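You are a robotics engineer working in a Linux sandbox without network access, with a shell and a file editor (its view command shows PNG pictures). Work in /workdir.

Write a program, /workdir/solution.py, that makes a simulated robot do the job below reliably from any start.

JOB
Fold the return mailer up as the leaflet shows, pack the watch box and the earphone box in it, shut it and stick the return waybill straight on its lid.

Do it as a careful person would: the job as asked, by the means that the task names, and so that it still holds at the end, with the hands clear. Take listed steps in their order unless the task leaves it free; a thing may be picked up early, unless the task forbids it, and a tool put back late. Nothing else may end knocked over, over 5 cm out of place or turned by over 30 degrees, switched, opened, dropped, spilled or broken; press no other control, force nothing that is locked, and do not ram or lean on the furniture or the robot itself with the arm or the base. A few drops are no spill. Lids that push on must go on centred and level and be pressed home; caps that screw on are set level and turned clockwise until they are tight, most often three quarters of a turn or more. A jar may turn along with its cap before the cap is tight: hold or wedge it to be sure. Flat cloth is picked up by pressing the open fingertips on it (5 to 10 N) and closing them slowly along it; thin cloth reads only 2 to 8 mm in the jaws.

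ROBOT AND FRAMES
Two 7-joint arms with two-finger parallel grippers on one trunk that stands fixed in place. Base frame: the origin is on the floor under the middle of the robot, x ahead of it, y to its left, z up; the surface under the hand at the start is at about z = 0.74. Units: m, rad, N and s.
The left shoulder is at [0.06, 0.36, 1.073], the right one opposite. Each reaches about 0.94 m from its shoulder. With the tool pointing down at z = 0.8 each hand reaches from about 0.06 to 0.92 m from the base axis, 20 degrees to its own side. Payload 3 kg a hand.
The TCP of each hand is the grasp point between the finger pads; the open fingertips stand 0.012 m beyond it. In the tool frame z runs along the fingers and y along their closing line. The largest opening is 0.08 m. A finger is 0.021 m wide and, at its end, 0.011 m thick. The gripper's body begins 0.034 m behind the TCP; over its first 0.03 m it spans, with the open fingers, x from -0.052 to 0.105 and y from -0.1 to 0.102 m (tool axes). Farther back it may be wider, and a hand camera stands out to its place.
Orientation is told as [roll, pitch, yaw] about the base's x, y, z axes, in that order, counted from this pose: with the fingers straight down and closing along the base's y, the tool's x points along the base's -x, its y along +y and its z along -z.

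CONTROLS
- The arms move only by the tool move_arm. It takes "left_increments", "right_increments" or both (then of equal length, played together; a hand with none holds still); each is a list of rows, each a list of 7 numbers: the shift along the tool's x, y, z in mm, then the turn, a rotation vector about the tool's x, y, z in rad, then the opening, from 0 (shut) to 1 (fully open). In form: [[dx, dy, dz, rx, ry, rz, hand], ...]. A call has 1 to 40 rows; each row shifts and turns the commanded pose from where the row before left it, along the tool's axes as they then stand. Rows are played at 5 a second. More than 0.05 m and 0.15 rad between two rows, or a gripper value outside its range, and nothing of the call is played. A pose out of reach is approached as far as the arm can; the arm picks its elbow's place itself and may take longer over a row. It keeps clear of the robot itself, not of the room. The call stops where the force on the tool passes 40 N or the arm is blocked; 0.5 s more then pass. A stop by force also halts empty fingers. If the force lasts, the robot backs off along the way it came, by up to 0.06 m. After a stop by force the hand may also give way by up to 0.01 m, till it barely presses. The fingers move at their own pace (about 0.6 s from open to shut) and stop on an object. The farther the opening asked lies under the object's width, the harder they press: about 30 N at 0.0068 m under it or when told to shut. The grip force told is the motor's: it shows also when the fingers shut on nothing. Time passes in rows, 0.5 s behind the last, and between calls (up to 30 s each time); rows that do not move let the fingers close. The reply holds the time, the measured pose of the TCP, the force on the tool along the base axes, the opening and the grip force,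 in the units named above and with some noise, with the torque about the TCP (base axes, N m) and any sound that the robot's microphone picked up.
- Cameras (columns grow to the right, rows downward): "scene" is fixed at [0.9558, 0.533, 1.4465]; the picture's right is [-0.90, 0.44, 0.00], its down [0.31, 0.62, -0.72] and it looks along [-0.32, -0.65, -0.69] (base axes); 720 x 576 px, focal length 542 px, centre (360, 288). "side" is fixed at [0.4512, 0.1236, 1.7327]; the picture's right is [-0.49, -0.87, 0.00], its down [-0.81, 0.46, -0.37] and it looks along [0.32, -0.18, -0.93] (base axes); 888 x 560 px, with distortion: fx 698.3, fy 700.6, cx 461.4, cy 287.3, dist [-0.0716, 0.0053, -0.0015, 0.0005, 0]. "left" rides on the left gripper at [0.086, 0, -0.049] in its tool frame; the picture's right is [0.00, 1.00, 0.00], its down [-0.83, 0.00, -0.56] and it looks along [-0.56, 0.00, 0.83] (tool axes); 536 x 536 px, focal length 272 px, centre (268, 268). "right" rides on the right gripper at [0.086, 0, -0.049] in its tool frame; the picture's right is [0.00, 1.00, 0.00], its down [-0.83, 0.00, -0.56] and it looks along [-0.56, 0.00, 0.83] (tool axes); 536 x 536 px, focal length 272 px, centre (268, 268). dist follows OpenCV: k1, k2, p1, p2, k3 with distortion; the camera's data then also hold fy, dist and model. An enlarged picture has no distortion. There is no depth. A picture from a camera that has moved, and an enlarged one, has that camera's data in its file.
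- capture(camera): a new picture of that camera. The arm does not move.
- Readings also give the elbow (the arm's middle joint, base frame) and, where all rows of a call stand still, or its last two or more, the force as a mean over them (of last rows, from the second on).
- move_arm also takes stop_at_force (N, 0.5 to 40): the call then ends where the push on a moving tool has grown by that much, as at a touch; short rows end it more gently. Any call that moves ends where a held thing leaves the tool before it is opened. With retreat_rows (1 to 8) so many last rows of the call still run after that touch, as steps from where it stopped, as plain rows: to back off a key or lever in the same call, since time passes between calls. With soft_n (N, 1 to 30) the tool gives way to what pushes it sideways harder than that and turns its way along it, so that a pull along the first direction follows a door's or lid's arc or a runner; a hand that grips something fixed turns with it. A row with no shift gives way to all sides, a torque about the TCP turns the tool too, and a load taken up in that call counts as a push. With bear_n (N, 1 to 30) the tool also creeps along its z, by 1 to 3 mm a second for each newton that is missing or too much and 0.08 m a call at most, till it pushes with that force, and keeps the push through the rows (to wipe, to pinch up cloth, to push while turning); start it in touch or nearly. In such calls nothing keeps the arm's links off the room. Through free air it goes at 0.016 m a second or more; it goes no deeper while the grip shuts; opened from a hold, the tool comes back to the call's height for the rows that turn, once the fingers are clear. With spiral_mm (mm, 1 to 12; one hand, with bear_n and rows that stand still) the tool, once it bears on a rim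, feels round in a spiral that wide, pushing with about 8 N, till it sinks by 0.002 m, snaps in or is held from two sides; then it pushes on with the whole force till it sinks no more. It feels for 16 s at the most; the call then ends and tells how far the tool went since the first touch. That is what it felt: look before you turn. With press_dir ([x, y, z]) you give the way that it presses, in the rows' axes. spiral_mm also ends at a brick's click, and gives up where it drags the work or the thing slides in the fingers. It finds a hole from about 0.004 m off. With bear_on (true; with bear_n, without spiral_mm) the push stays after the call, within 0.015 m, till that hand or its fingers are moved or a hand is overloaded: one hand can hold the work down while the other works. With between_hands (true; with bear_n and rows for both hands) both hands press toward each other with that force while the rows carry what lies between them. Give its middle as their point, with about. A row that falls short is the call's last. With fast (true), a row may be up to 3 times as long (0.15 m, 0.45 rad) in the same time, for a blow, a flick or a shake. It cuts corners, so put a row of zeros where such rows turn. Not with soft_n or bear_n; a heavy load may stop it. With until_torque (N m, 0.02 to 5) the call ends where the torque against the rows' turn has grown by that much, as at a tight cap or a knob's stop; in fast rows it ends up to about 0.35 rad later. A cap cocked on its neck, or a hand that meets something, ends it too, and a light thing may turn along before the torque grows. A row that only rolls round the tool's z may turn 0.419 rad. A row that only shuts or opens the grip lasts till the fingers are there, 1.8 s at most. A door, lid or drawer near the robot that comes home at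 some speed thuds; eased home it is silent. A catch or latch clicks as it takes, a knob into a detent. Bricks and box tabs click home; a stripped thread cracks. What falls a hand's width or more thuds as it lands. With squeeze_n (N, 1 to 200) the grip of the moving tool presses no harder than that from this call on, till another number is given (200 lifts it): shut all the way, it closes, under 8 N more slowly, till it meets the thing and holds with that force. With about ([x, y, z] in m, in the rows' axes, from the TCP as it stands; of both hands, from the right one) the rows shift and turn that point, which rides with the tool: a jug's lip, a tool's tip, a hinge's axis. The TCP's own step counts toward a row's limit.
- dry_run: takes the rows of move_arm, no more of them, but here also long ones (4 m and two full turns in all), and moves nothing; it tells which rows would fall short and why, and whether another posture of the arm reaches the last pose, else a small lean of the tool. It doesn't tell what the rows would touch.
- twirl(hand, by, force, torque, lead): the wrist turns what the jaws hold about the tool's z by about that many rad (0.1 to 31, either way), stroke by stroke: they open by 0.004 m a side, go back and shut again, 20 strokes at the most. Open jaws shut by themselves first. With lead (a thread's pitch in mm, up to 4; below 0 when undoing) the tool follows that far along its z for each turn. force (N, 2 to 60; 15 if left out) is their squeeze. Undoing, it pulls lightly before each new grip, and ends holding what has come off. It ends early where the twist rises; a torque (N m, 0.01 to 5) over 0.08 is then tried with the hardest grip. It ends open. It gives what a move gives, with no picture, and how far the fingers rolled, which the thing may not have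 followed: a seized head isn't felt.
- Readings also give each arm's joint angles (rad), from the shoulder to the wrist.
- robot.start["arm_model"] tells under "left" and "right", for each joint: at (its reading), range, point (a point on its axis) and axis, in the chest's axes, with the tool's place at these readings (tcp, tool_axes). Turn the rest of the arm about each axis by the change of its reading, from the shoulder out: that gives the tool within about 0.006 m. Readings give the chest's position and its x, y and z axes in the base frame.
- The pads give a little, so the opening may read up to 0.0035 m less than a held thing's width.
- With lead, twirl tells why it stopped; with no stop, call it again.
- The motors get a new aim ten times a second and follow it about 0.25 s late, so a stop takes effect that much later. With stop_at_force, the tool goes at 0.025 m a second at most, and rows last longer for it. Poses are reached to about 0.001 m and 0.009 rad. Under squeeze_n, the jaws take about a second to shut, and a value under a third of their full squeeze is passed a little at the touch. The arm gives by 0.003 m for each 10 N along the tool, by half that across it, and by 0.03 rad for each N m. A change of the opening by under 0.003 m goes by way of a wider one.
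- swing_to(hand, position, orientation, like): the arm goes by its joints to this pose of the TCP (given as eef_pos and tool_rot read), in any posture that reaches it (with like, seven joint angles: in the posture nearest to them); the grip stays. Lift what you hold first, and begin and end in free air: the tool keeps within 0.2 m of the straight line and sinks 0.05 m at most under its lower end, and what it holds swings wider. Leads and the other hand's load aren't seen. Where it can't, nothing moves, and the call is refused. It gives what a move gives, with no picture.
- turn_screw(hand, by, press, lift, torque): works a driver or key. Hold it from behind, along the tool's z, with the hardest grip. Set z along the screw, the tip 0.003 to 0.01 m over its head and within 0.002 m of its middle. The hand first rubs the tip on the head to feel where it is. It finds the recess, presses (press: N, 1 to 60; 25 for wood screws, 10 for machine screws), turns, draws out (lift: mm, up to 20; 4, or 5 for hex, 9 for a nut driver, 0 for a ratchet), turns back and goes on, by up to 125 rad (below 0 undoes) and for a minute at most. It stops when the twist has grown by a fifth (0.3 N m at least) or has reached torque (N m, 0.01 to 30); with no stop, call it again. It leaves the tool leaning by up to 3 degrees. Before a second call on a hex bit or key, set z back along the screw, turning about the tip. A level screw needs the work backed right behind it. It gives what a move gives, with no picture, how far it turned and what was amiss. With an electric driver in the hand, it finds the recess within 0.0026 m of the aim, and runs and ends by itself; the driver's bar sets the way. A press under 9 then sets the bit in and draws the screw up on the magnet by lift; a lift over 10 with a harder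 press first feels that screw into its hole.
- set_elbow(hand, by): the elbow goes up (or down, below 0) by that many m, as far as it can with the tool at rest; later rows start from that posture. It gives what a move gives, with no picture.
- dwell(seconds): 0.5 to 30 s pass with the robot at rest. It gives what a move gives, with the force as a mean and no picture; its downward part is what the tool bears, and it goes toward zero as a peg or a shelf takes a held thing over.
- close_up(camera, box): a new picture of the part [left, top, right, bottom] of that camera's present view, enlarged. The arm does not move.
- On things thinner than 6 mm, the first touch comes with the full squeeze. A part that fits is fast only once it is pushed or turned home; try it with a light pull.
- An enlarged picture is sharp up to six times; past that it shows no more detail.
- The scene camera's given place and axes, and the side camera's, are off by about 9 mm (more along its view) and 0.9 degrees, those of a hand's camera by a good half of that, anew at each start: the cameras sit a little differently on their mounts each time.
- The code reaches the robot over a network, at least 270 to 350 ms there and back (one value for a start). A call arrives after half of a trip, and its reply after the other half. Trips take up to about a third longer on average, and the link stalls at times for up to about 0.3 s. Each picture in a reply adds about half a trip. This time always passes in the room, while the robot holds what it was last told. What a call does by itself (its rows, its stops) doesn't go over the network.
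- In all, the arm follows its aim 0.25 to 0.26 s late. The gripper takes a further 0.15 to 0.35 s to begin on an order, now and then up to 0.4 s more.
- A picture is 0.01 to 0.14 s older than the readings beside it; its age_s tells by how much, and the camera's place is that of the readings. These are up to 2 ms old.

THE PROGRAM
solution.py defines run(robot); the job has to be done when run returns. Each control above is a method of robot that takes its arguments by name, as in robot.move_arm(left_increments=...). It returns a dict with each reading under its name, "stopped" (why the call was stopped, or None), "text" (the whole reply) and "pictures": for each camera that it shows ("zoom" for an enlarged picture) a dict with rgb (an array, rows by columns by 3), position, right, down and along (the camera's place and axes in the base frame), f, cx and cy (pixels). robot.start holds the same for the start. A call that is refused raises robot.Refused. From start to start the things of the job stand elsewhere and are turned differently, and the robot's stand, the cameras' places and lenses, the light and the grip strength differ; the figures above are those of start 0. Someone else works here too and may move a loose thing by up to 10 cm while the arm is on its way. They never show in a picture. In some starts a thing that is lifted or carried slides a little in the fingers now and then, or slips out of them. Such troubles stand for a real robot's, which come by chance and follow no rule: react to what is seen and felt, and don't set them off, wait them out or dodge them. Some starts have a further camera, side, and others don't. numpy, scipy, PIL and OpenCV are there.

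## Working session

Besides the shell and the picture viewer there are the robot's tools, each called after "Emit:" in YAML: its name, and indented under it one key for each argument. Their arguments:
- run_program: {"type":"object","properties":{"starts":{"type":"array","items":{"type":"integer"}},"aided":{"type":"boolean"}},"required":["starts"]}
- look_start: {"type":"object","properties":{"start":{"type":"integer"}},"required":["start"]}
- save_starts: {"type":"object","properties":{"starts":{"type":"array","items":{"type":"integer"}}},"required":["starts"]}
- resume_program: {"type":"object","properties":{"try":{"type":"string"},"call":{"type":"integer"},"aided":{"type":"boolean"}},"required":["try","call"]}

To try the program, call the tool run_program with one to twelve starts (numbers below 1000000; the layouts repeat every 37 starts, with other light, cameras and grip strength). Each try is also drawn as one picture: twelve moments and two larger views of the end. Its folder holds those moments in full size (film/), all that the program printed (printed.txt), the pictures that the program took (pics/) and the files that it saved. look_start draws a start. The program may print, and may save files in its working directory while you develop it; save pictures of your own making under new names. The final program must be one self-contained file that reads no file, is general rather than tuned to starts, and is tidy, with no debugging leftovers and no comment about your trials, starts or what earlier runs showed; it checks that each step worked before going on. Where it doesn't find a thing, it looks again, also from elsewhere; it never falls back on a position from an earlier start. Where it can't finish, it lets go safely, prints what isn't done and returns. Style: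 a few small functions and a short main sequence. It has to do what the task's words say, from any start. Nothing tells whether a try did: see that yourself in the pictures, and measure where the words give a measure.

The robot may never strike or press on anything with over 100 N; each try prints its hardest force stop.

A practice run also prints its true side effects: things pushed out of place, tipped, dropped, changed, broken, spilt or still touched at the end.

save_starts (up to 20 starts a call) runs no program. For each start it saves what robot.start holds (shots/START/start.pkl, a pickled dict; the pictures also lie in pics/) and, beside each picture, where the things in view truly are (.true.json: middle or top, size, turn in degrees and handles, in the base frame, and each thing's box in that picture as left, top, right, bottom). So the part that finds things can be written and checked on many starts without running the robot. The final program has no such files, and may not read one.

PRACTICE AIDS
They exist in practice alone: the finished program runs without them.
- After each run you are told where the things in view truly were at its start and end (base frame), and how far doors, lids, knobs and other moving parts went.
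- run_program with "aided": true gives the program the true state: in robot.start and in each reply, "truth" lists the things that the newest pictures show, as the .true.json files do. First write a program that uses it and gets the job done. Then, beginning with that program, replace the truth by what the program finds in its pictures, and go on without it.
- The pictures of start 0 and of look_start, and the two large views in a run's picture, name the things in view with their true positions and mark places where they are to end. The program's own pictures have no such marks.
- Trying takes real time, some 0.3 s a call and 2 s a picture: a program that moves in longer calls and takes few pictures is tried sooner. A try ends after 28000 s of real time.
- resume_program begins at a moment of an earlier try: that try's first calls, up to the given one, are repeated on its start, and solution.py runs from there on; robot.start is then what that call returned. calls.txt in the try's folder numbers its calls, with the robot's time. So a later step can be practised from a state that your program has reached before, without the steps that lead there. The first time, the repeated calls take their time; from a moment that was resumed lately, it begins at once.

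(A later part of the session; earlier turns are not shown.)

```bash
cd /workdir; ls; ls runs | tail -5; cat mk; wc -l src/*; cat src/a_base.py src/b_robot.py
```

```text
dev
mk
pics
runs
shots
solution.py
src
start0
028_start17
029_start17
030_start17
031_start17
032_start17
#!/bin/bash
cd /workdir; cat src/[a-y]_*.py src/z_dev.py src/m.py > solution.py; python3 -c "import solution"
   67 src/a_base.py
  173 src/b_robot.py
  167 src/c_fold.py
    3 src/m.py
   44 src/z_dev.py
  454 total
import cv2
import numpy as np
from scipy.spatial.transform import Rotation

# Lengths are in mm and angles in degrees unless a name says otherwise.
TABLE = 740.0
LEFT, RIGHT = -1, 1
NAME = {LEFT: 'left', RIGHT: 'right'}
DOWN = np.diag([-1.0, 1.0, -1.0])
X, Y, Z = np.eye(3)


class Trouble(Exception):
    """A step did not work out."""


def cos(angle):
    return np.cos(np.radians(angle))


def sin(angle):
    return np.sin(np.radians(angle))


def turn(axis, angle):
    return cv2.Rodrigues(np.asarray(axis, float) * np.radians(angle))[0]


def rotvec(matrix):
    return Rotation.from_matrix(matrix).as_rotvec()


def hand(azimuth, lean=0, tilt=0):
    """Tool axes: camera toward the azimuth, wrist leaning away from it and tilted along the jaws."""
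    return turn(Z, azimuth + 180) @ DOWN @ turn(Y, lean) @ turn(X, tilt)


class Frame:
    """A place on the table. With side LEFT, poses written for the right hand come out mirrored."""

    def __init__(self, x, y, yaw, side=RIGHT):
        self.x, self.y, self.yaw, self.side = x, y, yaw, side
        self.origin, self.axes = np.array([x, y, TABLE]), turn(Z, yaw)

    def on(self, side):
        return Frame(self.x, self.y, self.yaw, side)

    def point(self, local):
        return self.origin + (np.asarray(local, float) * [self.side, 1, 1]) @ self.axes.T

    def local(self, point):
        return (np.asarray(point, float) - self.origin) @ self.axes * [self.side, 1, 1]

    def pose(self, local, axes, gap=0, spot=(0, 0, 12), rows=None):
        """The waypoint that puts a spot of the tool at a local point, with the jaws a gap apart."""
        tcp = np.asarray(local, float) - axes @ spot
        axes = np.diag([self.side, 1, 1]) @ axes @ np.diag([1, self.side, 1])
        return self.point(tcp), self.axes @ axes, gap, rows


def raised(waypoint, by, rows=None):
    return waypoint[0] + by * Z, waypoint[1], waypoint[2], rows


def stay(rows, gap=None):
    return None, None, gap, rows


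class Arm:
    """Kinematics of one arm, with balls that cover its links."""

    def __init__(self, start, side):
        model, chest = start['arm_model'][NAME[side]], np.array(start['chest axes'])
        origin = np.array(start['chest position']) * 1000
        self.side, self.zero, self.limits = side, np.array(model['at']), np.array(model['range'])
        self.points = np.array(model['point']) @ chest * 1000 + origin
        self.axes = np.array(model['axis']) @ chest
        self.axes /= np.linalg.norm(self.axes, axis=1, keepdims=True)
        self.tcp = np.array(model['tcp']) @ chest * 1000 + origin
        self.tool = Rotation.from_matrix((np.array(model['tool_axes']) @ chest).T).as_matrix()

    def forward(self, joints):
        spin, shift, points, axes = np.eye(3), np.zeros(3), [], []
        for point, axis, change in zip(self.points, self.axes, joints - self.zero):
            points.append(spin @ point + shift)
            axes.append(spin @ axis)
            step = cv2.Rodrigues(axis * change)[0]
            shift, spin = shift + spin @ (point - step @ point), spin @ step
        return spin @ self.tcp + shift, spin @ self.tool, np.array(points), np.array(axes)

    def solve(self, joints, position, axes, rounds=4):
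        """The nearest joint angles for a pose, and by how much they miss it."""
        for _ in range(rounds + 1):
            tcp, tool, points, hinges = self.forward(joints)
            error = np.r_[(position - tcp) / 1000, 0.3 * cv2.Rodrigues(axes @ tool.T)[0].ravel()]
            if np.linalg.norm(error) < 3e-4:
                break
            jacobian = np.vstack([np.cross(hinges, (tcp - points) / 1000).T, 0.3 * hinges.T])
            change = jacobian.T @ np.linalg.solve(jacobian @ jacobian.T + 1e-4 * np.eye(6), error)
            joints = np.clip(joints + change * min(1, 0.3 / abs(change).max()), *self.limits.T)
        return joints, 1000 * np.linalg.norm(error)

    def room(self, joints):
        return np.minimum(joints - self.limits[:, 0], self.limits[:, 1] - joints).min()

    def balls(self, joints, gap):
        tcp, tool, points, hinges = self.forward(joints)
        local = [(0, y, -55, 22) for y in range(-80, 81, 20)] + [(0, y, -78, 28) for y in range(-75, 76, 25)]
        local += [(0, 0, -z, 47) for z in (125, 160, 200, 245)]
        local += [(-38, 0, -52, 18), (-38, 0, -75, 18), (92, 0, -57, 20), (70, 0, -72, 9), (50, 0, -86, 9)]
        for way in (-1, 1):
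            local += [(0, way * (gap / 2 + y), z, r) for y, z, r in ((5, 4, 8), (13, -14, 9), (17, -27, 11))]
            local.append((0, way * 62, -125, 32))
        local = np.array(local, float)
        wrist, bulge = points[5], hinges[5] * self.side
        forearm = hinges[4] * np.sign(hinges[4] @ (wrist - points[3]))
        links = [(wrist - forearm * back + bulge * out, r) for back, out, r in (
            (0, -5, 54), (0, 55, 54), (15, 78, 47), (55, 94, 40), (95, 94, 38), (135, 82, 36),
            (175, 55, 45), (215, 15, 60), (260, 0, 60))]
        links += [((wrist + tcp - 207 * tool[:, 2]) / 2, 48), (points[3], 75), (points[2], 65)]
        return np.vstack([np.c_[tcp + local[:, :3] @ tool.T, local[:, 3]], [np.r_[c, r] for c, r in links]])


def clearance(a, b):
    return (np.linalg.norm(a[:, None, :3] - b[None, :, :3], axis=2) - a[:, None, 3] - b[None, :, 3]).min()


class Bot:
    """Moves the hands through waypoints (position, axes, gap, rows) given in the base frame."""

    def __init__(self, robot):
        self.robot, self.last = robot, robot.start
        self.arm = {side: Arm(robot.start, side) for side in NAME}
        self.aim = {side: self.pose(side) for side in NAME}
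        self.gap = {side: min(80, self.width(side)) for side in NAME}

    def read(self, side, key):
        return np.array(self.last[f'{NAME[side]}_{key}'])

    def pose(self, side):
        return self.read(side, 'eef_pos') * 1000, Rotation.from_euler('xyz', self.read(side, 'tool_rot')).as_matrix() @ DOWN

    def width(self, side):
        return float(self.read(side, 'grip_width')) * 1000

    def force(self, side):
        mean = f'{NAME[side]}_mean force' in self.last
        return self.read(side, 'mean force' if mean else 'contact_force')

    def samples(self, side, waypoints, step=45, spin=0.14):
        """One (position, axes, gap) for each row."""
        (position, axes), gap, out = self.aim[side], self.gap[side], []
        for to, to_axes, to_gap, rows in waypoints:
            shift = np.zeros(3) if to is None else to - position
            twist = np.zeros(3) if to_axes is None else rotvec(axes.T @ to_axes)
            widen = 0 if to_gap is None else to_gap - gap
            rows = max(rows or 1, int(np.ceil(max(np.linalg.norm(shift) / (48 if rows else step), np.linalg.norm(twist) / spin))))
            for part in np.arange(1, rows + 1) / rows:
                out.append((position + shift * part, axes @ cv2.Rodrigues(twist * part)[0], gap + widen * (part if to is not None else 1)))
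            position, axes, gap = out[-1]
        return out

    def rehearse(self, plan):
        """The largest miss, the least room to a joint limit and the least clearance between the arms."""
        joints = {side: self.read(side, 'joint angles') for side in NAME}
        balls = {side: self.arm[side].balls(joints[side], self.gap[side]) for side in NAME}
        miss, room, clear = 0, 9, 999
        for row in range(max(map(len, plan.values()))):
            for side, samples in plan.items():
                if row < len(samples):
                    joints[side], error = self.arm[side].solve(joints[side], *samples[row][:2])
                    balls[side] = self.arm[side].balls(joints[side], samples[row][2])
                    miss, room = max(miss, error), min(room, self.arm[side].room(joints[side]))
            clear = min(clear, clearance(balls[LEFT], balls[RIGHT]))
        return miss, room, clear

    def move(self, paths, step=45, spin=0.14, **options):
        plan = {side: self.samples(side, path, step, spin) for side, path in paths.items()}
        miss, room, clear = self.rehearse(plan)
        if miss > 8 or clear < -5:
            raise Trouble('the arms cannot make this move')
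        length = max(map(len, plan.values()))
        for first in range(0, length, 40):
            rows = {}
            for side, samples in plan.items():
                rows[NAME[side] + '_increments'] = []
                for row in range(first, min(first + 40, length)):
                    (position, axes), (to, to_axes, gap) = self.aim[side], samples[min(row, len(samples) - 1)]
                    change = np.r_[(to - position) @ axes, rotvec(axes.T @ to_axes), np.clip(gap / 80, 0, 1)]
                    rows[NAME[side] + '_increments'].append(change.round(7).tolist())
                    self.aim[side], self.gap[side] = (to, to_axes), gap
            self.last = self.robot.move_arm(**rows, **options)
            if self.last['stopped']:
                self.aim = {side: self.pose(side) for side in NAME}
                raise Trouble(self.last['stopped'])
        for side in plan:
            if np.linalg.norm(self.pose(side)[0] - self.aim[side][0]) > 14 + 0.35 * np.linalg.norm(self.force(side)):
                self.aim[side] = self.pose(side)
                raise Trouble('an arm fell short')

    def route(self, side, waypoint, height):
        """Waypoints up to a height, across and down to just that pose, turning the way that suits the wrist."""
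        (position, axes), (to, to_axes, gap, _) = self.aim[side], waypoint
        start, end = (np.r_[p[:2], max(p[2], TABLE + height)] for p in (position, to))
        headings = [np.degrees(np.arctan2(m[1, 0] + m[0, 1], m[0, 0] - m[1, 1])) for m in (axes, to_axes)]
        leans = [rotvec(hand(heading).T @ m) for heading, m in zip(headings, (axes, to_axes))]
        shortest, ways = (headings[1] - headings[0] + 180) % 360 - 180, []
        for by in [shortest] + [shortest - 360 * np.sign(shortest)] * int(abs(shortest) > 20):
            rows = int(np.ceil(max(np.linalg.norm(end - start) / 45, np.hypot(np.radians(by), np.linalg.norm(leans[1] - leans[0])) / 0.125, 1)))
            across = [(start + (end - start) * part, hand(headings[0] + by * part) @ cv2.Rodrigues(leans[0] + (leans[1] - leans[0]) * part)[0], gap, None)
                      for part in np.arange(1, rows + 1) / rows]
            way = [(start, axes, None, None)] + across + [waypoint]
            miss, room, _ = self.rehearse({side: self.samples(side, way)})
            ways.append((miss > 5, room < 0.05, abs(by), way))
            if not any(ways[-1][:2]):
                break
        return min(ways, key=lambda way: way[:3])[3]

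    def go(self, goals, height=170):
        """Travel over everything to the goals; one hand waits for the other where they would meet."""
        routes = {side: self.route(side, waypoint, height) for side, waypoint in goals.items()}
        orders = [routes] + [{**routes, side: [stay(len(self.samples(-side, routes[-side])))] + routes[side]}
                             for side in routes if -side in routes]
        clearances = []
        for order in orders:
            clearances.append(self.rehearse({side: self.samples(side, path) for side, path in order.items()})[2])
            if clearances[-1] > 15:
                break
        self.move(orders[np.argmax(clearances)])

    def settle(self, side, like):
        """Swing the elbow toward a posture; the hand ends where it is."""
        position, axes = self.aim[side]
        joints, _ = self.arm[side].solve(np.array(like, float), position, axes, 30)
        self.last = self.robot.swing_to(hand=NAME[side], position=(position / 1000).tolist(), like=joints.tolist(),
                                        orientation=Rotation.from_matrix(axes @ DOWN).as_euler('xyz').tolist())

    def wait(self, seconds):
        self.last = self.robot.dwell(seconds=seconds)
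```

```bash
cd /workdir; cat src/c_fold.py src/z_dev.py src/m.py; cat dev/fake.py
```

```text
def parked(side):
    return np.array([500, -side * 330, TABLE + 240.0]), DOWN, 80, None


def hold_front(frame, side, angle, lift=0, rows=None, gap=0, tool=None):
    """The pose whose jaws lie about the front wall when that stands at an angle."""
    point = [76, -61.5 - 51 * cos(angle), 1.5 + 51 * sin(angle) + lift]
    return frame.on(side).pose(point, turn(X, 90 - (tool or angle)) @ hand(0), gap, (0, 0, 0), rows)


def press_down(frame, x, y, axes, gap=80):
    """A pose over the card and the waypoints that press the fingertips on it."""
    spot = (-10 * np.sign(axes[2, 0]), 0, 12)
    at = lambda z, rows=None: frame.pose((x, y, z), axes, gap, spot, rows)
    return at(30), [at(10, 3), at(-3, 10), stay(2)]


def slide_blank(bot, frame, goal):
    """Push the flat blank along with a finger in the corner behind each side flap."""
    def at(place, y, z, rows=None, x=172):
        return {side: [place.on(side).pose((x, y, z), hand(-170), 0, rows=rows)] for side in NAME}
    bot.go({side: path[0] for side, path in at(frame, 84, 12).items()}, 120)
    bot.move(at(frame, 80, 0.9, 8))
    bot.move(at(frame, 73, 0.9, 3))
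    bot.move(at(goal, 72, 0.9), step=7, spin=0.03)
    bot.move({side: at(goal, 80, 2, 3, 182)[side] + at(goal, 80, 100, x=182)[side] for side in NAME})


def raise_front_wall(bot, side, frame):
    """The front wall juts out over the table's edge: lift it with a finger while the other hand holds the base."""
    frame = frame.on(side)

    def under(angle, rows=None):
        edge = np.array([50, -61.5 - 63 * cos(angle) - 1.5 * sin(angle), 1.5 + 63 * sin(angle) - 1.5 * cos(angle)])
        slope = max(angle, 60)
        return frame.pose(edge + 18 * np.array([0, cos(slope), -sin(slope)]), hand(90, 30), 0, (10, 0, 12), rows)
    above, press = press_down(frame.on(-side), 25, 15, hand(-90, 30))
    outside = frame.pose((50, -140, 30), hand(90, 30), 0, (10, 0, 12))
    bot.go({-side: above, side: raised(outside, 60)}, 100)
    bot.move({-side: press, side: [outside, raised(outside, -52, 4), under(-6, 4)]})
    bot.move({side: [under(angle) for angle in range(0, 101, 5)] + [stay(4)] + [under(angle) for angle in range(85, 30, -10)]})
    bot.move({-side: bot.route(-side, parked(-side), 150), side: [frame.pose((50, -135, 35), hand(90, 30), 0, (10, 0, 12)), raised(outside, 60)]})


def take_front_wall(bot, side, frame, angle, height=100):
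    """Pinch the front wall where it stands."""
    steep = max(angle + 14, 62)
    around = hold_front(frame, side, angle, -1, 5, 60, steep)
    bot.go({side: raised(around, 45)}, height)
    bot.move({side: [around, hold_front(frame, side, angle, -1, 2, 30, steep), hold_front(frame, side, steep, rows=4), stay(3)]})
    if not 1.2 < bot.width(side) < 5:
        raise Trouble('the front wall is not in the jaws')


def let_go(bot, side, up=60):
    position, axes = bot.aim[side]
    bot.move({side: [stay(3, 60), (position + up * Z, axes, 60, None)]})


def carry_blank(bot, side, frame, goal):
    """Draw the blank to its working place by the front wall."""
    take_front_wall(bot, side, frame, 46)
    NOTE(bot, 'taken')
    bot.move({side: [hold_front(frame, side, 80, 2), hold_front(goal, side, 80, 2)]}, step=25)


def raise_back_wall(bot, side, frame):
    """One hand pins the back wall to the table while the other swings the base up by the front wall."""
    def swung(angle):
        position, axes, gap, _ = hold_front(frame, side, 80 + 0.38 * angle, 123 * sin(angle) + 2)
        return position + frame.axes @ Y * (123 - 123 * cos(angle)), axes, gap, None
    above, press = press_down(frame.on(-side), 90, 104, hand(90, -22, 15), 0)
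    bot.go({-side: above}, 130)
    bot.move({-side: press})
    NOTE(bot, 'pinned')
    bot.move({side: [swung(angle) for angle in range(4, 89, 4)] + [stay(3)]})
    NOTE(bot, 'swung', 1)
    bot.move({side: [swung(angle) for angle in range(82, 44, -9)]})
    bot.move({-side: [raised(above, -18, 3), press_down(frame.on(-side), 220, 120, hand(90, -22, 15), 0)[0]]})
    bot.move({side: [swung(angle) for angle in range(40, -1, -8)]})
    NOTE(bot, 'down', 1)
    bot.move({side: [hold_front(frame, side, angle) for angle in range(90, 126, 7)] + [stay(25), hold_front(frame, side, 70)]})
    let_go(bot, side)
    NOTE(bot, 'back', 1)


def overbend_back_wall(bot, side, frame):
    """Card keeps a good half of a bend, so the back is bent far over to make it stand upright."""
    def behind(angle, reach=218):
        point = (45, 61.5 + reach * cos(angle), 1.5 + reach * sin(angle))
        return frame.on(side).pose(point, hand(-90, np.interp(angle, (40, 130), (-22, 10))), 0, (10, 0, 12))
    above, press = press_down(frame.on(-side), 200, 0, hand(0, -15))
    bot.go({-side: above, side: raised(behind(33, 244), 80)}, 230)
    bot.move({-side: press, side: [behind(33, 244), behind(38, 228)]})
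    NOTE(bot, 'behind', 1)
    bot.move({side: [behind(angle) for angle in range(45, 156, 5)] + [stay(2)]})
    NOTE(bot, 'over', 1)
    bot.wait(8)
    bot.move({side: [behind(angle) for angle in range(145, 70, -10)] + [behind(75, 280)]})
    bot.move({-side: [raised(above, 130)]})
    NOTE(bot, 'back', 1)


def fold_ears(bot, side, frame):
    """Push the front ear in with the back of a finger, then hook the back ear from under the lid's wing."""
    frame = frame.on(side)

    def front(angle):
        point = (100 + 42 * cos(angle) + 11 * sin(angle), -61.5 + 42 * sin(angle) - 11 * cos(angle), 38)
        return frame.pose(point, hand(-90, -10), 80, (0, 45, 12))

    def back(angle, out=0):
        part = max(angle, 0) / 110
        point = (100 + out + 40 * cos(angle) + 3 * sin(angle), 61.5 - 40 * sin(angle) + 3 * cos(angle), 40)
        gap = 80 - 35 * part
        return frame.pose(point, hand(185 - 27 * part, 48 + 12 * part, -12 + 22 * part), gap, (0, gap / 2, 8))

    bot.go({side: raised(front(-25), 50)}, 120)
    bot.move({side: [front(angle) for angle in range(-25, 141, 11)] + [stay(8)]})
    NOTE(bot, 'front ear bent')
    bot.move({side: [front(angle) for angle in range(125, 50, -18)] + [raised(front(55), 55)]})
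    bot.go({side: back(-22, 70)}, 100)
    NOTE(bot, 'front ear')
    bot.move({side: [back(-22, 35)] + [back(angle) for angle in range(-22, 111, 11)] + [stay(8)]})
    NOTE(bot, 'back ear bent', 1)
    bot.move({side: [back(angle) for angle in range(95, 30, -15)] + [back(35, 80)]})
    NOTE(bot, 'back ear', 1)


def raise_side_wall(bot, side, frame):
    """The other hand lifts the mailer by its front wall so that a finger gets under the side flap."""
    def under(angle, out=0, rows=None):
        slope = max(angle, 42)
        edge = np.array([103.3 + 130 * cos(angle) + 1.5 * sin(angle), -5, 1.5 + 130 * sin(angle) - 1.5 * cos(angle)])
        axes = hand(180 - 25 * max(angle - 30, 0) / 60, 48)
        return frame.on(side).pose(edge - 20 * np.array([cos(slope), 0, sin(slope)]) + out * X, axes, 0, (10, 0, 12), rows)
    bot.move({side: bot.route(side, under(28, 70), 60)})
    bot.move({-side: [hold_front(frame, -side, 70), hold_front(frame, -side, 58, 100, 8), stay(2)]})
    NOTE(bot, 'lifted', 1)
    bot.move({side: [under(28, 15, 5)]})
    bot.move({-side: [hold_front(frame, -side, 66, 50, 5), hold_front(frame, -side, 74, rows=8)], side: [stay(5), under(28, rows=8)]})
    NOTE(bot, 'on finger')
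    bot.move({side: [under(angle) for angle in range(32, 95, 4)] + [stay(4)]})
    NOTE(bot, 'flap up', 1)
    bot.move({side: [under(angle) for angle in range(85, 35, -9)] + [under(40, 50)], -side: [hold_front(frame, -side, 90, rows=6)]})
    NOTE(bot, 'flap')


def roll_side_wall(bot, side, frame):
    """One finger wraps the flap over and down, the other backs the outer wall; a squeeze sets the tabs."""
    def finger(x, z, gap=80, tilt=-12, rows=None):
        return frame.on(side).pose((x, -8, z), hand(-90, -6, tilt), gap, (0, gap / 2, 12), rows)
    upright = [finger(116 + 112 * cos(angle), 1.5 + 112 * sin(angle)) for angle in range(36, 91, 6)]
    over = [finger(100 + 42 * cos(angle) + 13 * sin(angle), 66 + 44 * sin(angle)) for angle in range(100, 181, 10)]
    down = [finger(95 - 37 * cos(angle), 65 - 37 * sin(angle), gap, tilt, 2)
            for angle, gap, tilt in ((10, 60, -12), (20, 48, -12), (35, 42, -10), (50, 35, -7), (65, 27, -4), (78, 19, 0))]
    bot.go({side: raised(upright[0], 30)}, 110)
    bot.move({side: upright + over + [stay(2)]})
    NOTE(bot, 'over', 1)
    bot.move({side: down + [stay(2)]})
    NOTE(bot, 'down', 1)
    bot.move({side: [finger(96.5, 28, 7, 0, 4), stay(3)]})
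    NOTE(bot, 'squeezed')
    bot.move({side: [finger(80, 28, 40, 0, 3), finger(80, 120, 40, 0)]})
    NOTE(bot, 'done', 1)
np.set_printoptions(precision=1, suppress=True, linewidth=200)
TRUTH = {}
def watch(bot):
    for t in bot.last.get('truth') or []:
        t['t'] = bot.last.get('time'); TRUTH[t['name'].replace('return mailer ', '')] = t
def true_frame(bot):
    watch(bot); t = TRUTH['return mailer']; return Frame(t['centre'][0] * 1000, t['centre'][1] * 1000, t['yaw'])
PIC = 1; JOINTS = 1
def NOTE(bot, tag='', pic=0):
    if 'truth' not in bot.last: return
    if pic and PIC: snap(bot)
    watch(bot); now = bot.last.get('time'); t = TRUTH['return mailer']
    a = ' '.join(f"{n.replace('left ','L').replace('right ','R').replace(' wall','').replace('lid w','w').replace(' ','')}={u['now']:.0f}" for n, u in sorted(TRUTH.items()) if 'now' in u and u['t'] == now and abs(u['now']) > 1.5)
    print(f"{now:.0f}s {tag} | {a} | M", np.array(t['centre']) * 1000 - [0, 0, 741], t['yaw'], t['tilt'], '' if t['t'] == now else '(old)', '| FL', bot.force(LEFT), 'FR', bot.force(RIGHT), f'w {bot.width(LEFT):.1f} {bot.width(RIGHT):.1f}', bot.last.get('sound', '') or '', *([bot.read(s, 'joint angles') for s in NAME] if JOINTS else []))
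ARM17 = {'left': {'at': [0.19949, 0.22672, 0.09931, 2.03261, -0.02897, 0.88366, 0.31451], 'range': [[-2.86234, 2.86234], [-1.72788, 1.72788], [-2.86234, 2.86234], [0.10472, 3.03687], [-2.86234, 2.86234], [-0.57596, 3.12414], [-3.64774, 2.07694]], 'point': [[0.06, 0.36, 0.0], [0.06, 0.36, 0.0], [0.1296, 0.3459, 0.3079], [0.2064, 0.3221, 0.2895], [0.5392, 0.2163, 0.1096], [0.5392, 0.2163, 0.1096], [0.6228, 0.1891, 0.0026]], 'axis': [[0.0, 0.0, -1.0], [0.1981, 0.9802, 0.0], [-0.2203, 0.0445, -0.9744], [0.2919, 0.9562, -0.0223], [-0.7351, 0.2392, 0.6344], [0.3094, 0.9509, 0.0], [0.0001, -0.0001, 1.0]], 'slides': [False, False, False, False, False, False, False], 'tcp': [0.6228, 0.1891, -0.0974], 'tool_axes': [[-1.0, 0.0001, 0.0001], [0.0001, 1.0, 0.0001], [-0.0001, 0.0001, -1.0]]}, 'right': {'at': [0.15621, -0.17191, 0.09477, 2.2808, 0.01885, 1.03184, 0.23981], 'range': [[-2.86234, 2.86234], [-1.72788, 1.72788], [-2.86234, 2.86234], [0.10472, 3.03687], [-2.86234, 2.86234], [-0.57596, 3.12414], [-3.64774, 2.07694]], 'point': [[0.06, -0.36, 0.0], [0.06, -0.36, 0.0], [0.0066, -0.3684, 0.3113], [0.0853, -0.3481, 0.3254], [0.4462, -0.2583, 0.1991], [0.4462, -0.2583, 0.1991], [0.5317, -0.2373, 0.0922]], 'axis': [[0.0, 0.0, 1.0], [-0.1556, 0.9878, 0.0], [-0.169, -0.0266, 0.9853], [-0.2469, 0.9689, -0.0162], [0.8337, 0.2039, -0.5131], [-0.2375, 0.9714, 0.0], [0.0001, 0.0, -1.0]], 'slides': [False, False, False, False, False, False, False], 'tcp': [0.5317, -0.2373, -0.0078], 'tool_axes': [[-1.0, -0.0001, -0.0001], [-0.0001, 1.0, 0.0], [0.0001, 0.0, -1.0]]}}
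def snap(bot, cams=('scene', 'side')):
    watch(bot); c = np.array(TRUTH['return mailer']['centre']) + [0, 0, .05]
    for cam in cams:
        if cam not in CAM:
            try: CAM[cam] = bot.robot.capture(camera=cam)['pictures'][cam]
            except Exception: continue
        p = CAM[cam]; d = c - p['position']; z = d @ p['along']; u, v, r = p['cx'] + p['f'] * (d @ p['right']) / z, p['cy'] + p['f'] * (d @ p['down']) / z, p['f'] * .24 / z
        h, w = p['rgb'].shape[:2]
        bot.robot.close_up(camera=cam, box=[int(max(0, u - r)), int(max(0, v - r * .75)), int(min(w, u + r)), int(min(h, v + r * .75))])
CAM = {}
LOG = []
def logged(bot):
    move = bot.move
    def wrapped(paths, step=45, spin=0.14, **k):
        plan = {s: bot.samples(s, p, step, spin) for s, p in paths.items()}; q0 = {s: bot.read(s, 'joint angles') for s in NAME}; a0 = dict(bot.aim)
        try: move(paths, step, spin, **k)
        finally: LOG.append((a0, q0, plan, {s: bot.read(s, 'joint angles') for s in NAME}, bot.last['text']))
    bot.move = wrapped
def run(robot):
    robot.start.setdefault('arm_model', ARM17)
    bot = Bot(robot)
    for s in NAME:
        if bot.width(s) < 6: bot.gap[s] = 0
    logged(bot)
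    try: main(bot)
    except Trouble as e:
        import traceback
        print('TROUBLE', e, [f'{f.name}:{f.lineno}' for f in traceback.extract_tb(e.__traceback__)][1:]); NOTE(bot); print(bot.last['text'][:150], '...', bot.last['text'][-300:])
    import pickle; pickle.dump(LOG, open('moves.pkl', 'wb'))
def main(bot, first=0):
    W = Frame(510, -10, -90); side = LEFT; bot.aim[-side] = hold_front(W, -side, 90)[:2]
    raise_side_wall(bot, side, W); roll_side_wall(bot, side, W); let_go(bot, -side); NOTE(bot, 'end', 1)
import sys,pickle,json,numpy as np,cv2,traceback
sys.path.insert(0,'/workdir'); import solution as S
from scipy.spatial.transform import Rotation as Rot
BALL=['body']*16+['neck']*4+['block']*2+['cam']*3+(['finger']*3+['plug'])*2+['wrist','wristB','linkA','linkB','linkC','linkD','linkE','fore','fore','flange','elbow','upper']
class Fake:
    class Refused(Exception): pass
    def __init__(s,start=17,verbose=True):
        st=pickle.load(open(f'/workdir/shots/{start}/start.pkl','rb')); st.pop('truth',None); s.start=st; s.v=verbose
        s.arm={h:S.Arm(st,h) for h in S.NAME}; s.q={h:np.array(st[S.NAME[h]+'_joint angles']) for h in S.NAME}
        s.c={h:s.arm[h].forward(s.q[h])[:2] for h in S.NAME}; s.g={h:80 for h in S.NAME}; s.t=0; s.log=[]; s.worst=(9,999); s.start=dict(st,**s.reply())
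    def reply(s):
        r={'stopped':None,'time':s.t,'pictures':s.start['pictures']}
        for h,n in S.NAME.items():
            p,R=s.c[h]; r.update({n+'_eef_pos':p/1000,n+'_tool_rot':Rot.from_matrix(R@S.DOWN.T).as_euler('xyz'),n+'_joint angles':s.q[h],n+'_grip_width':max(s.g[h],2.5)/1000,n+'_contact_force':np.zeros(3)})
        return r
    def move_arm(s,**k):
        rows={h:k[n+'_increments'] for h,n in S.NAME.items() if n+'_increments' in k}; room=(9,); cl=999; fast=0; who=0
        for i in range(len(next(iter(rows.values())))):
            for h,rr in rows.items():
                r=np.array(rr[i]); assert np.linalg.norm(r[:3])<=50 and np.linalg.norm(r[3:6])<=.15,r
                p,R=s.c[h]; s.c[h]=(p+R@r[:3],R@cv2.Rodrigues(r[3:6])[0]); s.g[h]=r[6]*80
                q,e=s.arm[h].solve(s.q[h],*s.c[h]); fast=max(fast,abs(q-s.q[h]).max()); s.q[h]=q; L=s.arm[h].limits; d=np.minimum(q-L[:,0],L[:,1]-q); room=min(room,(round(float(d.min()),2),S.NAME[h][0]+str(d.argmin()+1)))
            a,b=[s.arm[h].balls(s.q[h],s.g[h]) for h in S.NAME]; D=np.linalg.norm(a[:,None,:3]-b[None,:,:3],axis=2)-a[:,None,3]-b[None,:,3]; who=(divmod(int(D.argmin()),len(b)) if D.min()<cl else who); cl=min(cl,D.min()); s.t+=.2; s.log.append(({h:(*s.c[h],s.g[h]/80) for h in S.NAME},where()))
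        s.t+=.85; s.worst=(min(s.worst[0],room[0]),min(s.worst[1],cl))
        if s.v and (room[0]<.15 or cl<28 or fast>.35 or s.v>1): print(f'{s.t:.0f}s',where(),'room',room,'clear',round(cl),[BALL[i] for i in who],'fast',round(fast,2),np.round(s.q[-1],1).tolist(),np.round(s.q[1],1).tolist())
        return s.reply()
    def dwell(s,seconds): s.t+=seconds+.3; return s.reply()
    def swing_to(s,hand,position,orientation,like):
        h=1 if hand=='right' else -1; s.c[h]=(np.array(position)*1000,Rot.from_euler('xyz',orientation).as_matrix()@S.DOWN); s.q[h],e=s.arm[h].solve(np.array(like),*s.c[h],30); s.t+=2.5; return s.reply()
def where(e=None):
    F=traceback.extract_stack() if e is None else traceback.extract_tb(e.__traceback__)
    return '>'.join(f'{f.name}:{f.lineno}' for f in F if 'solution' in f.filename and f.name not in('move','go','main','run'))
def trial(fn,verbose=True,start=17):
    R=Fake(start,verbose); b=S.Bot(R)
    try: fn(b); ok='ok'
    except S.Trouble as e: ok=f'TROUBLE {e} {where(e)}'
    print(ok,f'{R.t:.0f}s',np.round(R.worst,2).tolist()); return R
```

```bash
cd /workdir; ls runs/032_start17 runs/032_start17/pics runs/032_start17/film; cat runs/032_start17/printed.txt; cat dev/g.py; cat dev/mont.py
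```

```text
runs/032_start17:
calls.txt
film
film.png
moves.pkl
pics
printed.txt
solution.py

runs/032_start17/film:
00_127s.png
01_137s.png
02_145s.png
03_145s.png
04_153s.png
05_163s.png
06_174s.png
07_174s.png
08_186s.png
09_186s.png
10_199s.png
11_203s.png

runs/032_start17/pics:
081_scene.json
081_scene.png
082_zoom.json
082_zoom.png
083_side.json
083_side.png
084_zoom.json
084_zoom.png
089_zoom.json
089_zoom.png
090_zoom.json
090_zoom.png
095_zoom.json
095_zoom.png
096_zoom.json
096_zoom.png
173s lifted | back=73 front=42 Lfrontear=84 | M [508. -12.  83.] -90.0 16  | FL [ 0.2 -0.3  0. ] FR [-0.1 -0.1 -0.4] w 0.2 2.7  [-1.   0.7  0.9  2.4  0.7  0.5  0.8] [ 2.2  0.5 -1.3  2.8  0.1 -0.1 -0.7]
181s on finger | front=73 Lbackear=60 Lfrontear=84 Linner=8 Louter=18 Lwalltop=9 | M [512. -13.   1.] -91.0 0  | FL [-0.1  1.1 -0.5] FR [ 0.7 -1.3  1.1] w 0.2 2.7  [-0.9  0.8  1.   2.5  0.7  0.3  0.8] [ 1.2  0.4 -0.5  2.6 -0.1 -0.1 -0.7]
186s flap up | front=74 Lbackear=88 Lfrontear=89 Linner=6 Louter=87 Lwalltop=7 | M [511. -12.   1.] -90.0 0  | FL [-0.1  0.6 -0.1] FR [ 0.1 -0.8  0.1] w 0.2 2.7  [-0.9  1.2  1.4  2.6  0.9 -0.6  1. ] [ 1.2  0.4 -0.5  2.6 -0.1 -0.1 -0.7]
189s flap | back=66 front=89 Lbackear=63 Louter=42 | M [513. -12.   1.] -90.0 0  | FL [0.8 0.2 0.6] FR [-0.7 -1.1  0.1] w 0.2 2.7  [-1.1  0.7  1.1  2.5  0.7  0.4  0.8] [ 0.8  0.4 -0.1  2.5  0.1  0.3 -1. ]
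199s over | back=65 front=89 Lbackear=91 Lfrontear=89 Linner=86 Louter=82 Lwalltop=16 | M [512. -11.   1.] -90.0 0  | FL [-1.  -2.   7.6] FR [ 0.1  1.2 -2.6] w 80.1 2.7  [-0.1  0.5  0.5  2.4 -0.4  0.1  0.8] [ 0.8  0.4 -0.1  2.5  0.1  0.3 -1. ]
TROUBLE stopped in row 7 (left hand): the force on the tool passed its limit at 45 N (the readings are from after the stop); the commanded pose is now the measured one ['main:454', 'roll_side_wall:402', 'wrapped:438', 'move:195']
202s  | back=67 front=89 Lbackear=106 Lfrontear=99 Linner=91 Louter=91 Lwalltop=9 | M [514. -13.   0.] -90.0 0  | FL [ 0.6  3.2 10.2] FR [-0.9 -7.2  0.5] w 40.3 2.7  [-0.1  0.5  0.5  2.4 -0.4  0.1  0.8] [ 0.8  0.4 -0.1  2.5  0.1  0.3 -1. ]
time: 202.5
left_eef_pos: [0.5026, 0.0734, 0.8133]
left_tool_rot: [-0.222, -0.108, 0.005]
left_contact_force: [0.6, 3.2, 10.2]
left_torque: [-0.18, 0. ... ition: [-0.0002, -0.0001, 1.073]
chest axes: [[1.0, 0.0, 0.0002], [0.0, 1.0, 0.0], [-0.0002, 0.0, 1.0]]
stops so far: 1, the hardest at 45 N
stopped in row 7 (left hand): the force on the tool passed its limit at 45 N (the readings are from after the stop); the commanded pose is now the measured one
import sys; sys.path.insert(0,'/workdir/dev')
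from fake import *
from solution import *
def mirror(P): return [(-x,y) for x,y in P][::-1]
def sym(P): return P+mirror(P)
PAN={'base':(None,None,None,sym([(103.3,-61.5),(103.3,61.5)])),
 'front':('base',(0,-61.5),(-1,0),sym([(100,-124.4),(100,-61.5)])),
 'back':('base',(0,61.5),(1,0),sym([(100,61.5),(100,124.4)])),
 'lid':('back',(0,124.4),(1,0),sym([(92,124.4),(92,244.5)])),
 'tuck':('lid',(0,244.5),(1,0),sym([(87.5,244.5),(87.5,280),(81,295),(66,302)]))}
ear=[(100,64.5),(153,64.5),(157,68.5),(157,106.5),(132,120),(100,122.5)]
for n,par,x,P in (('bear','back',100,ear),('fear','front',100,[(x,-y) for x,y in ear][::-1]),
   ('wing','lid',92,[(92,127),(100,128),(110,133),(118,139),(128,151),(137,164),(146,177.5),(146,218.5),(92,238)]),
   ('outer','base',103.3,[(103.3,-63.5),(166.3,-63.5),(166.3,63.5),(103.3,63.5)]),
   ('top','outer',166.3,[(166.3,-59.3),(173.1,-59.3),(173.1,59.3),(166.3,59.3)]),
   ('inner','top',173.1,[(173.1,-59.3),(234,-56.3),(234,56.3),(173.1,59.3)])):
    for s,k in ((1,'R'),(-1,'L')):
        PAN[k+n]=(par if par in PAN else k+par,(s*x,0),(0,-s),P if s>0 else mirror(P))
def panels(A):
    T={}
    for n,(par,piv,ax,P) in PAN.items():
        if par is None: T[n]=(np.eye(3),np.array([0,0,1.5+A.get('z',0)])); continue
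        R,t=T[par]; Q=S.turn([*ax,0],A.get(n,A.get(n[1:],0))); p=np.array([*piv,0])
        T[n]=(R@Q,t+R@(p-Q@p))
    return T
def box(x,y,z,d=5):
    g=[np.linspace(a,b,int(abs(b-a)/d)+2) for a,b in (x,y,z)]
    P=np.array(np.meshgrid(*g,indexing='ij')).reshape(3,-1).T
    m=np.zeros(len(P),bool)
    for i in range(3): m|=(P[:,i]==g[i][0])|(P[:,i]==g[i][-1])
    return P[m]
def hand_parts(g):
    o={}; w=g/2
    for s,k in ((1,'f+'),(-1,'f-')):
        o[k]=np.array([(x,s*(w+t),z) for z in np.linspace(12,-34,17) for x in (-10,-5,0,5,10) for t in (0,11+max(0,-z+2)*15/36)])
    o['body']=np.vstack([box((-19,19),(-100,100),(-34,-100)),box((-31,31),(-100,100),(-62,-95))])
    o['block']=box((-52,-28),(-20,20),(-40,-85)); o['cam']=np.vstack([box((76,108),(-20,20),(-40,-76)),box((30,80),(-8,8),(-68,-92))])
    o['wrist']=np.array([(50*np.cos(a),50*np.sin(a),z) for a in np.arange(0,6.28,.15) for z in range(-290,-105,8)])
    return o
def pdist(P,T,n):
    R,t=T[n]; L=(P-t)@R; V=np.array(PAN[n][3],float); E=np.roll(V,-1,0)-V
    D=L[:,None,:2]-V; u=np.clip((D*E).sum(2)/(E*E).sum(1),0,1)
    d=np.linalg.norm(D-u[...,None]*E,axis=2).min(1); ins=((E[:,0]*D[...,1]-E[:,1]*D[...,0])>=0).all(1)
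    return np.hypot(np.where(ins,0,d),np.maximum(abs(L[:,2])-1.5,0))

class F0(S.Frame):
    def __init__(s,side=RIGHT): S.Frame.__init__(s,0,0,0,side); s.origin=np.zeros(3)
    def on(s,side): return F0(side)
M0=F0()
def L0(): return F0(LEFT)
def placed(w): return {k:w[0]+P@w[1].T for k,P in hand_parts(w[2]).items()}
def clear(w,A,lim=8):
    T=panels(A); out=[]
    for k,P in placed(w).items():
        for n in PAN:
            d=pdist(P,T,n).min()
            if d<(lim if k[0]!='f' else 3): out.append(f'{k}/{n}:{d:.0f}')
        if P[:,2].min()<lim and k[0]!='f' or P[:,2].min()<1: out.append(f'{k}/table:{P[:,2].min():.0f}')
    return ' '.join(out)
def hgap(a,b):
    from scipy.spatial import cKDTree
    return cKDTree(np.vstack(list(placed(a).values()))).query(np.vstack(list(placed(b).values())))[0].min()
def draw(frames,sc=0.9):
    rows=[]
    for view in (((1,0,0),(0,0,1)),((1,0,0),(0,1,0)),((0,1,0),(0,0,1))):
        ims=[]; U=np.array(view,float)
        for ws,A in frames:
            im=np.full((300,460,3),255,'u1'); c=np.array([230,280 if view[1][2] else 170]); f=lambda P:(c+sc*(P@U.T)*[1,-1]).astype(int)
            for w in ws:
                for k,P in placed(w).items():
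                    col={'cam':(0,0,0),'block':(200,0,0),'body':(170,170,170),'wrist':(215,215,215)}.get(k,(0,150,0))
                    cv2.polylines(im,[cv2.convexHull(f(P))],True,col,1)
            for n,(R,t) in panels(A).items():
                cv2.polylines(im,[f(np.array([[*p,0] for p in PAN[n][3]])@R.T+t)],True,(0,90,200),1)
            ims.append(im)
        rows.append(np.hstack(ims))
    cv2.imwrite('/tmp/m.png',np.vstack(rows))
def gaps(w,As,skip=()):
    best=(999,'')
    P=placed(w)
    for A in As:
        T=panels(A)
        for k,Q in P.items():
            best=min(best,(Q[:,2].min()-3,k+'/table'))
            for n in PAN:
                if n[0]=='L' or (k[0],n) in skip or (k,n) in skip: continue
                best=min(best,(pdist(Q[::2] if len(Q)>400 else Q,T,n).min(),k+'/'+n))
    return best
def search(f,x0,sig,lo,hi,n=250,seed=0):
    rng=np.random.default_rng(seed); x=np.array(x0,float); v=f(x)
    for i in range(n):
        y=np.clip(x+rng.normal(size=len(x))*sig*(1-i/n*.85)*(rng.random(len(x))<.6),lo,hi); u=f(y)
        if u[0]>v[0]: x,v=y,u
    return x.round(),v
def _samp(n,d=5):
    V=np.array(PAN[n][3],float); lo,hi=V.min(0),V.max(0); E=np.roll(V,-1,0)-V
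    G=np.array(np.meshgrid(np.arange(lo[0],hi[0],2*d),np.arange(lo[1],hi[1],2*d))).reshape(2,-1).T
    G=G[[cv2.pointPolygonTest(V.astype('f4'),(float(a),float(b)),False)>0 for a,b in G]]
    B=np.vstack([v+np.linspace(0,1,int(np.linalg.norm(e)/d)+2)[:,None]*e for v,e in zip(V,E)])
    P=np.vstack([G,B]); return np.c_[P,np.zeros(len(P))]
SAMP={n:_samp(n) for n in PAN}
def cloud(As,drop=''):
    P,N=[],[]
    for A in As:
        for n,(R,t) in panels(A).items():
            if n[0] in drop: continue
            P.append(SAMP[n]@R.T+t); N+=[n]*len(P[-1])
    return np.vstack(P),np.array(N)
def boxes(g):
    w=g/2; B={'body':((-19,-102,-100),(19,102,-34)),'body2':((-31,-102,-95),(31,102,-62)),'block':((-52,-20,-85),(-28,20,-40)),'cam':((76,-20,-76),(108,20,-40)),'arm':((30,-8,-92),(80,8,-68)),'wrist':((-45,-45,-300),(45,45,-105))}
    for s,k in ((1,'f+'),(-1,'f-')):
        for j,(z0,z1,t) in enumerate(((-2,12,11),(-18,-2,18),(-34,-18,25))): B[k+str(j)]=((-10.5,min(s*w,s*(w+t)),z0),(10.5,max(s*w,s*(w+t)),z1))
    return B
def fast(w,C,skip=(),extra=None):
    P,N=C; L=(P-w[0])@w[1]; best=(999,'')
    for k,(lo,hi) in boxes(w[2]).items():
        lo,hi=np.array(lo),np.array(hi); q=abs(L-(lo+hi)/2)-(hi-lo)/2
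        d=np.linalg.norm(np.maximum(q,0),axis=1)+np.minimum(q.max(1),0)-1.5
        for a,n in skip:
            if k.startswith(a): d[N==n]=999
        i=d.argmin(); best=min(best,(round(float(d[i]),1),k+'/'+N[i]))
        z=w[0][2]+w[1][2]@((lo+hi)/2)-abs(w[1][2])@((hi-lo)/2); best=min(best,(round(float(z),1)-3,k+'/table'))
    return best
import sys
from PIL import Image, ImageDraw
def mont(files,cols,w,out='/tmp/m.png'):
    ims=[Image.open(f).convert('RGB') for f in files]
    h=max(int(i.size[1]*w/i.size[0]) for i in ims)
    W=Image.new('RGB',(cols*w,h*((len(ims)+cols-1)//cols)))
    for k,(i,f) in enumerate(zip(ims,files)):
        i=i.resize((w,int(i.size[1]*w/i.size[0])),Image.LANCZOS); ImageDraw.Draw(i).text((3,3),f.split('/')[-1],fill='yellow')
        W.paste(i,(k%cols*w,k//cols*h))
    W.save(out)
if __name__=='__main__': mont(sys.argv[3:],int(sys.argv[1]),int(sys.argv[2]))
```

View /workdir/start0/pics/000_scene.png

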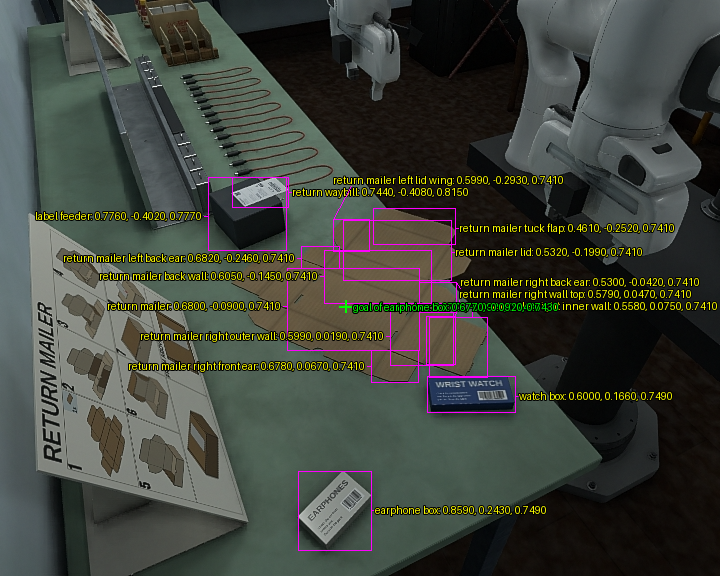

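```bash
cd /workdir/runs/032_start17; python3 ../../dev/mont.py 2 760 pics/089_zoom.png pics/090_zoom.png pics/095_zoom.png pics/096_zoom.png
```

```text
(no output)
```

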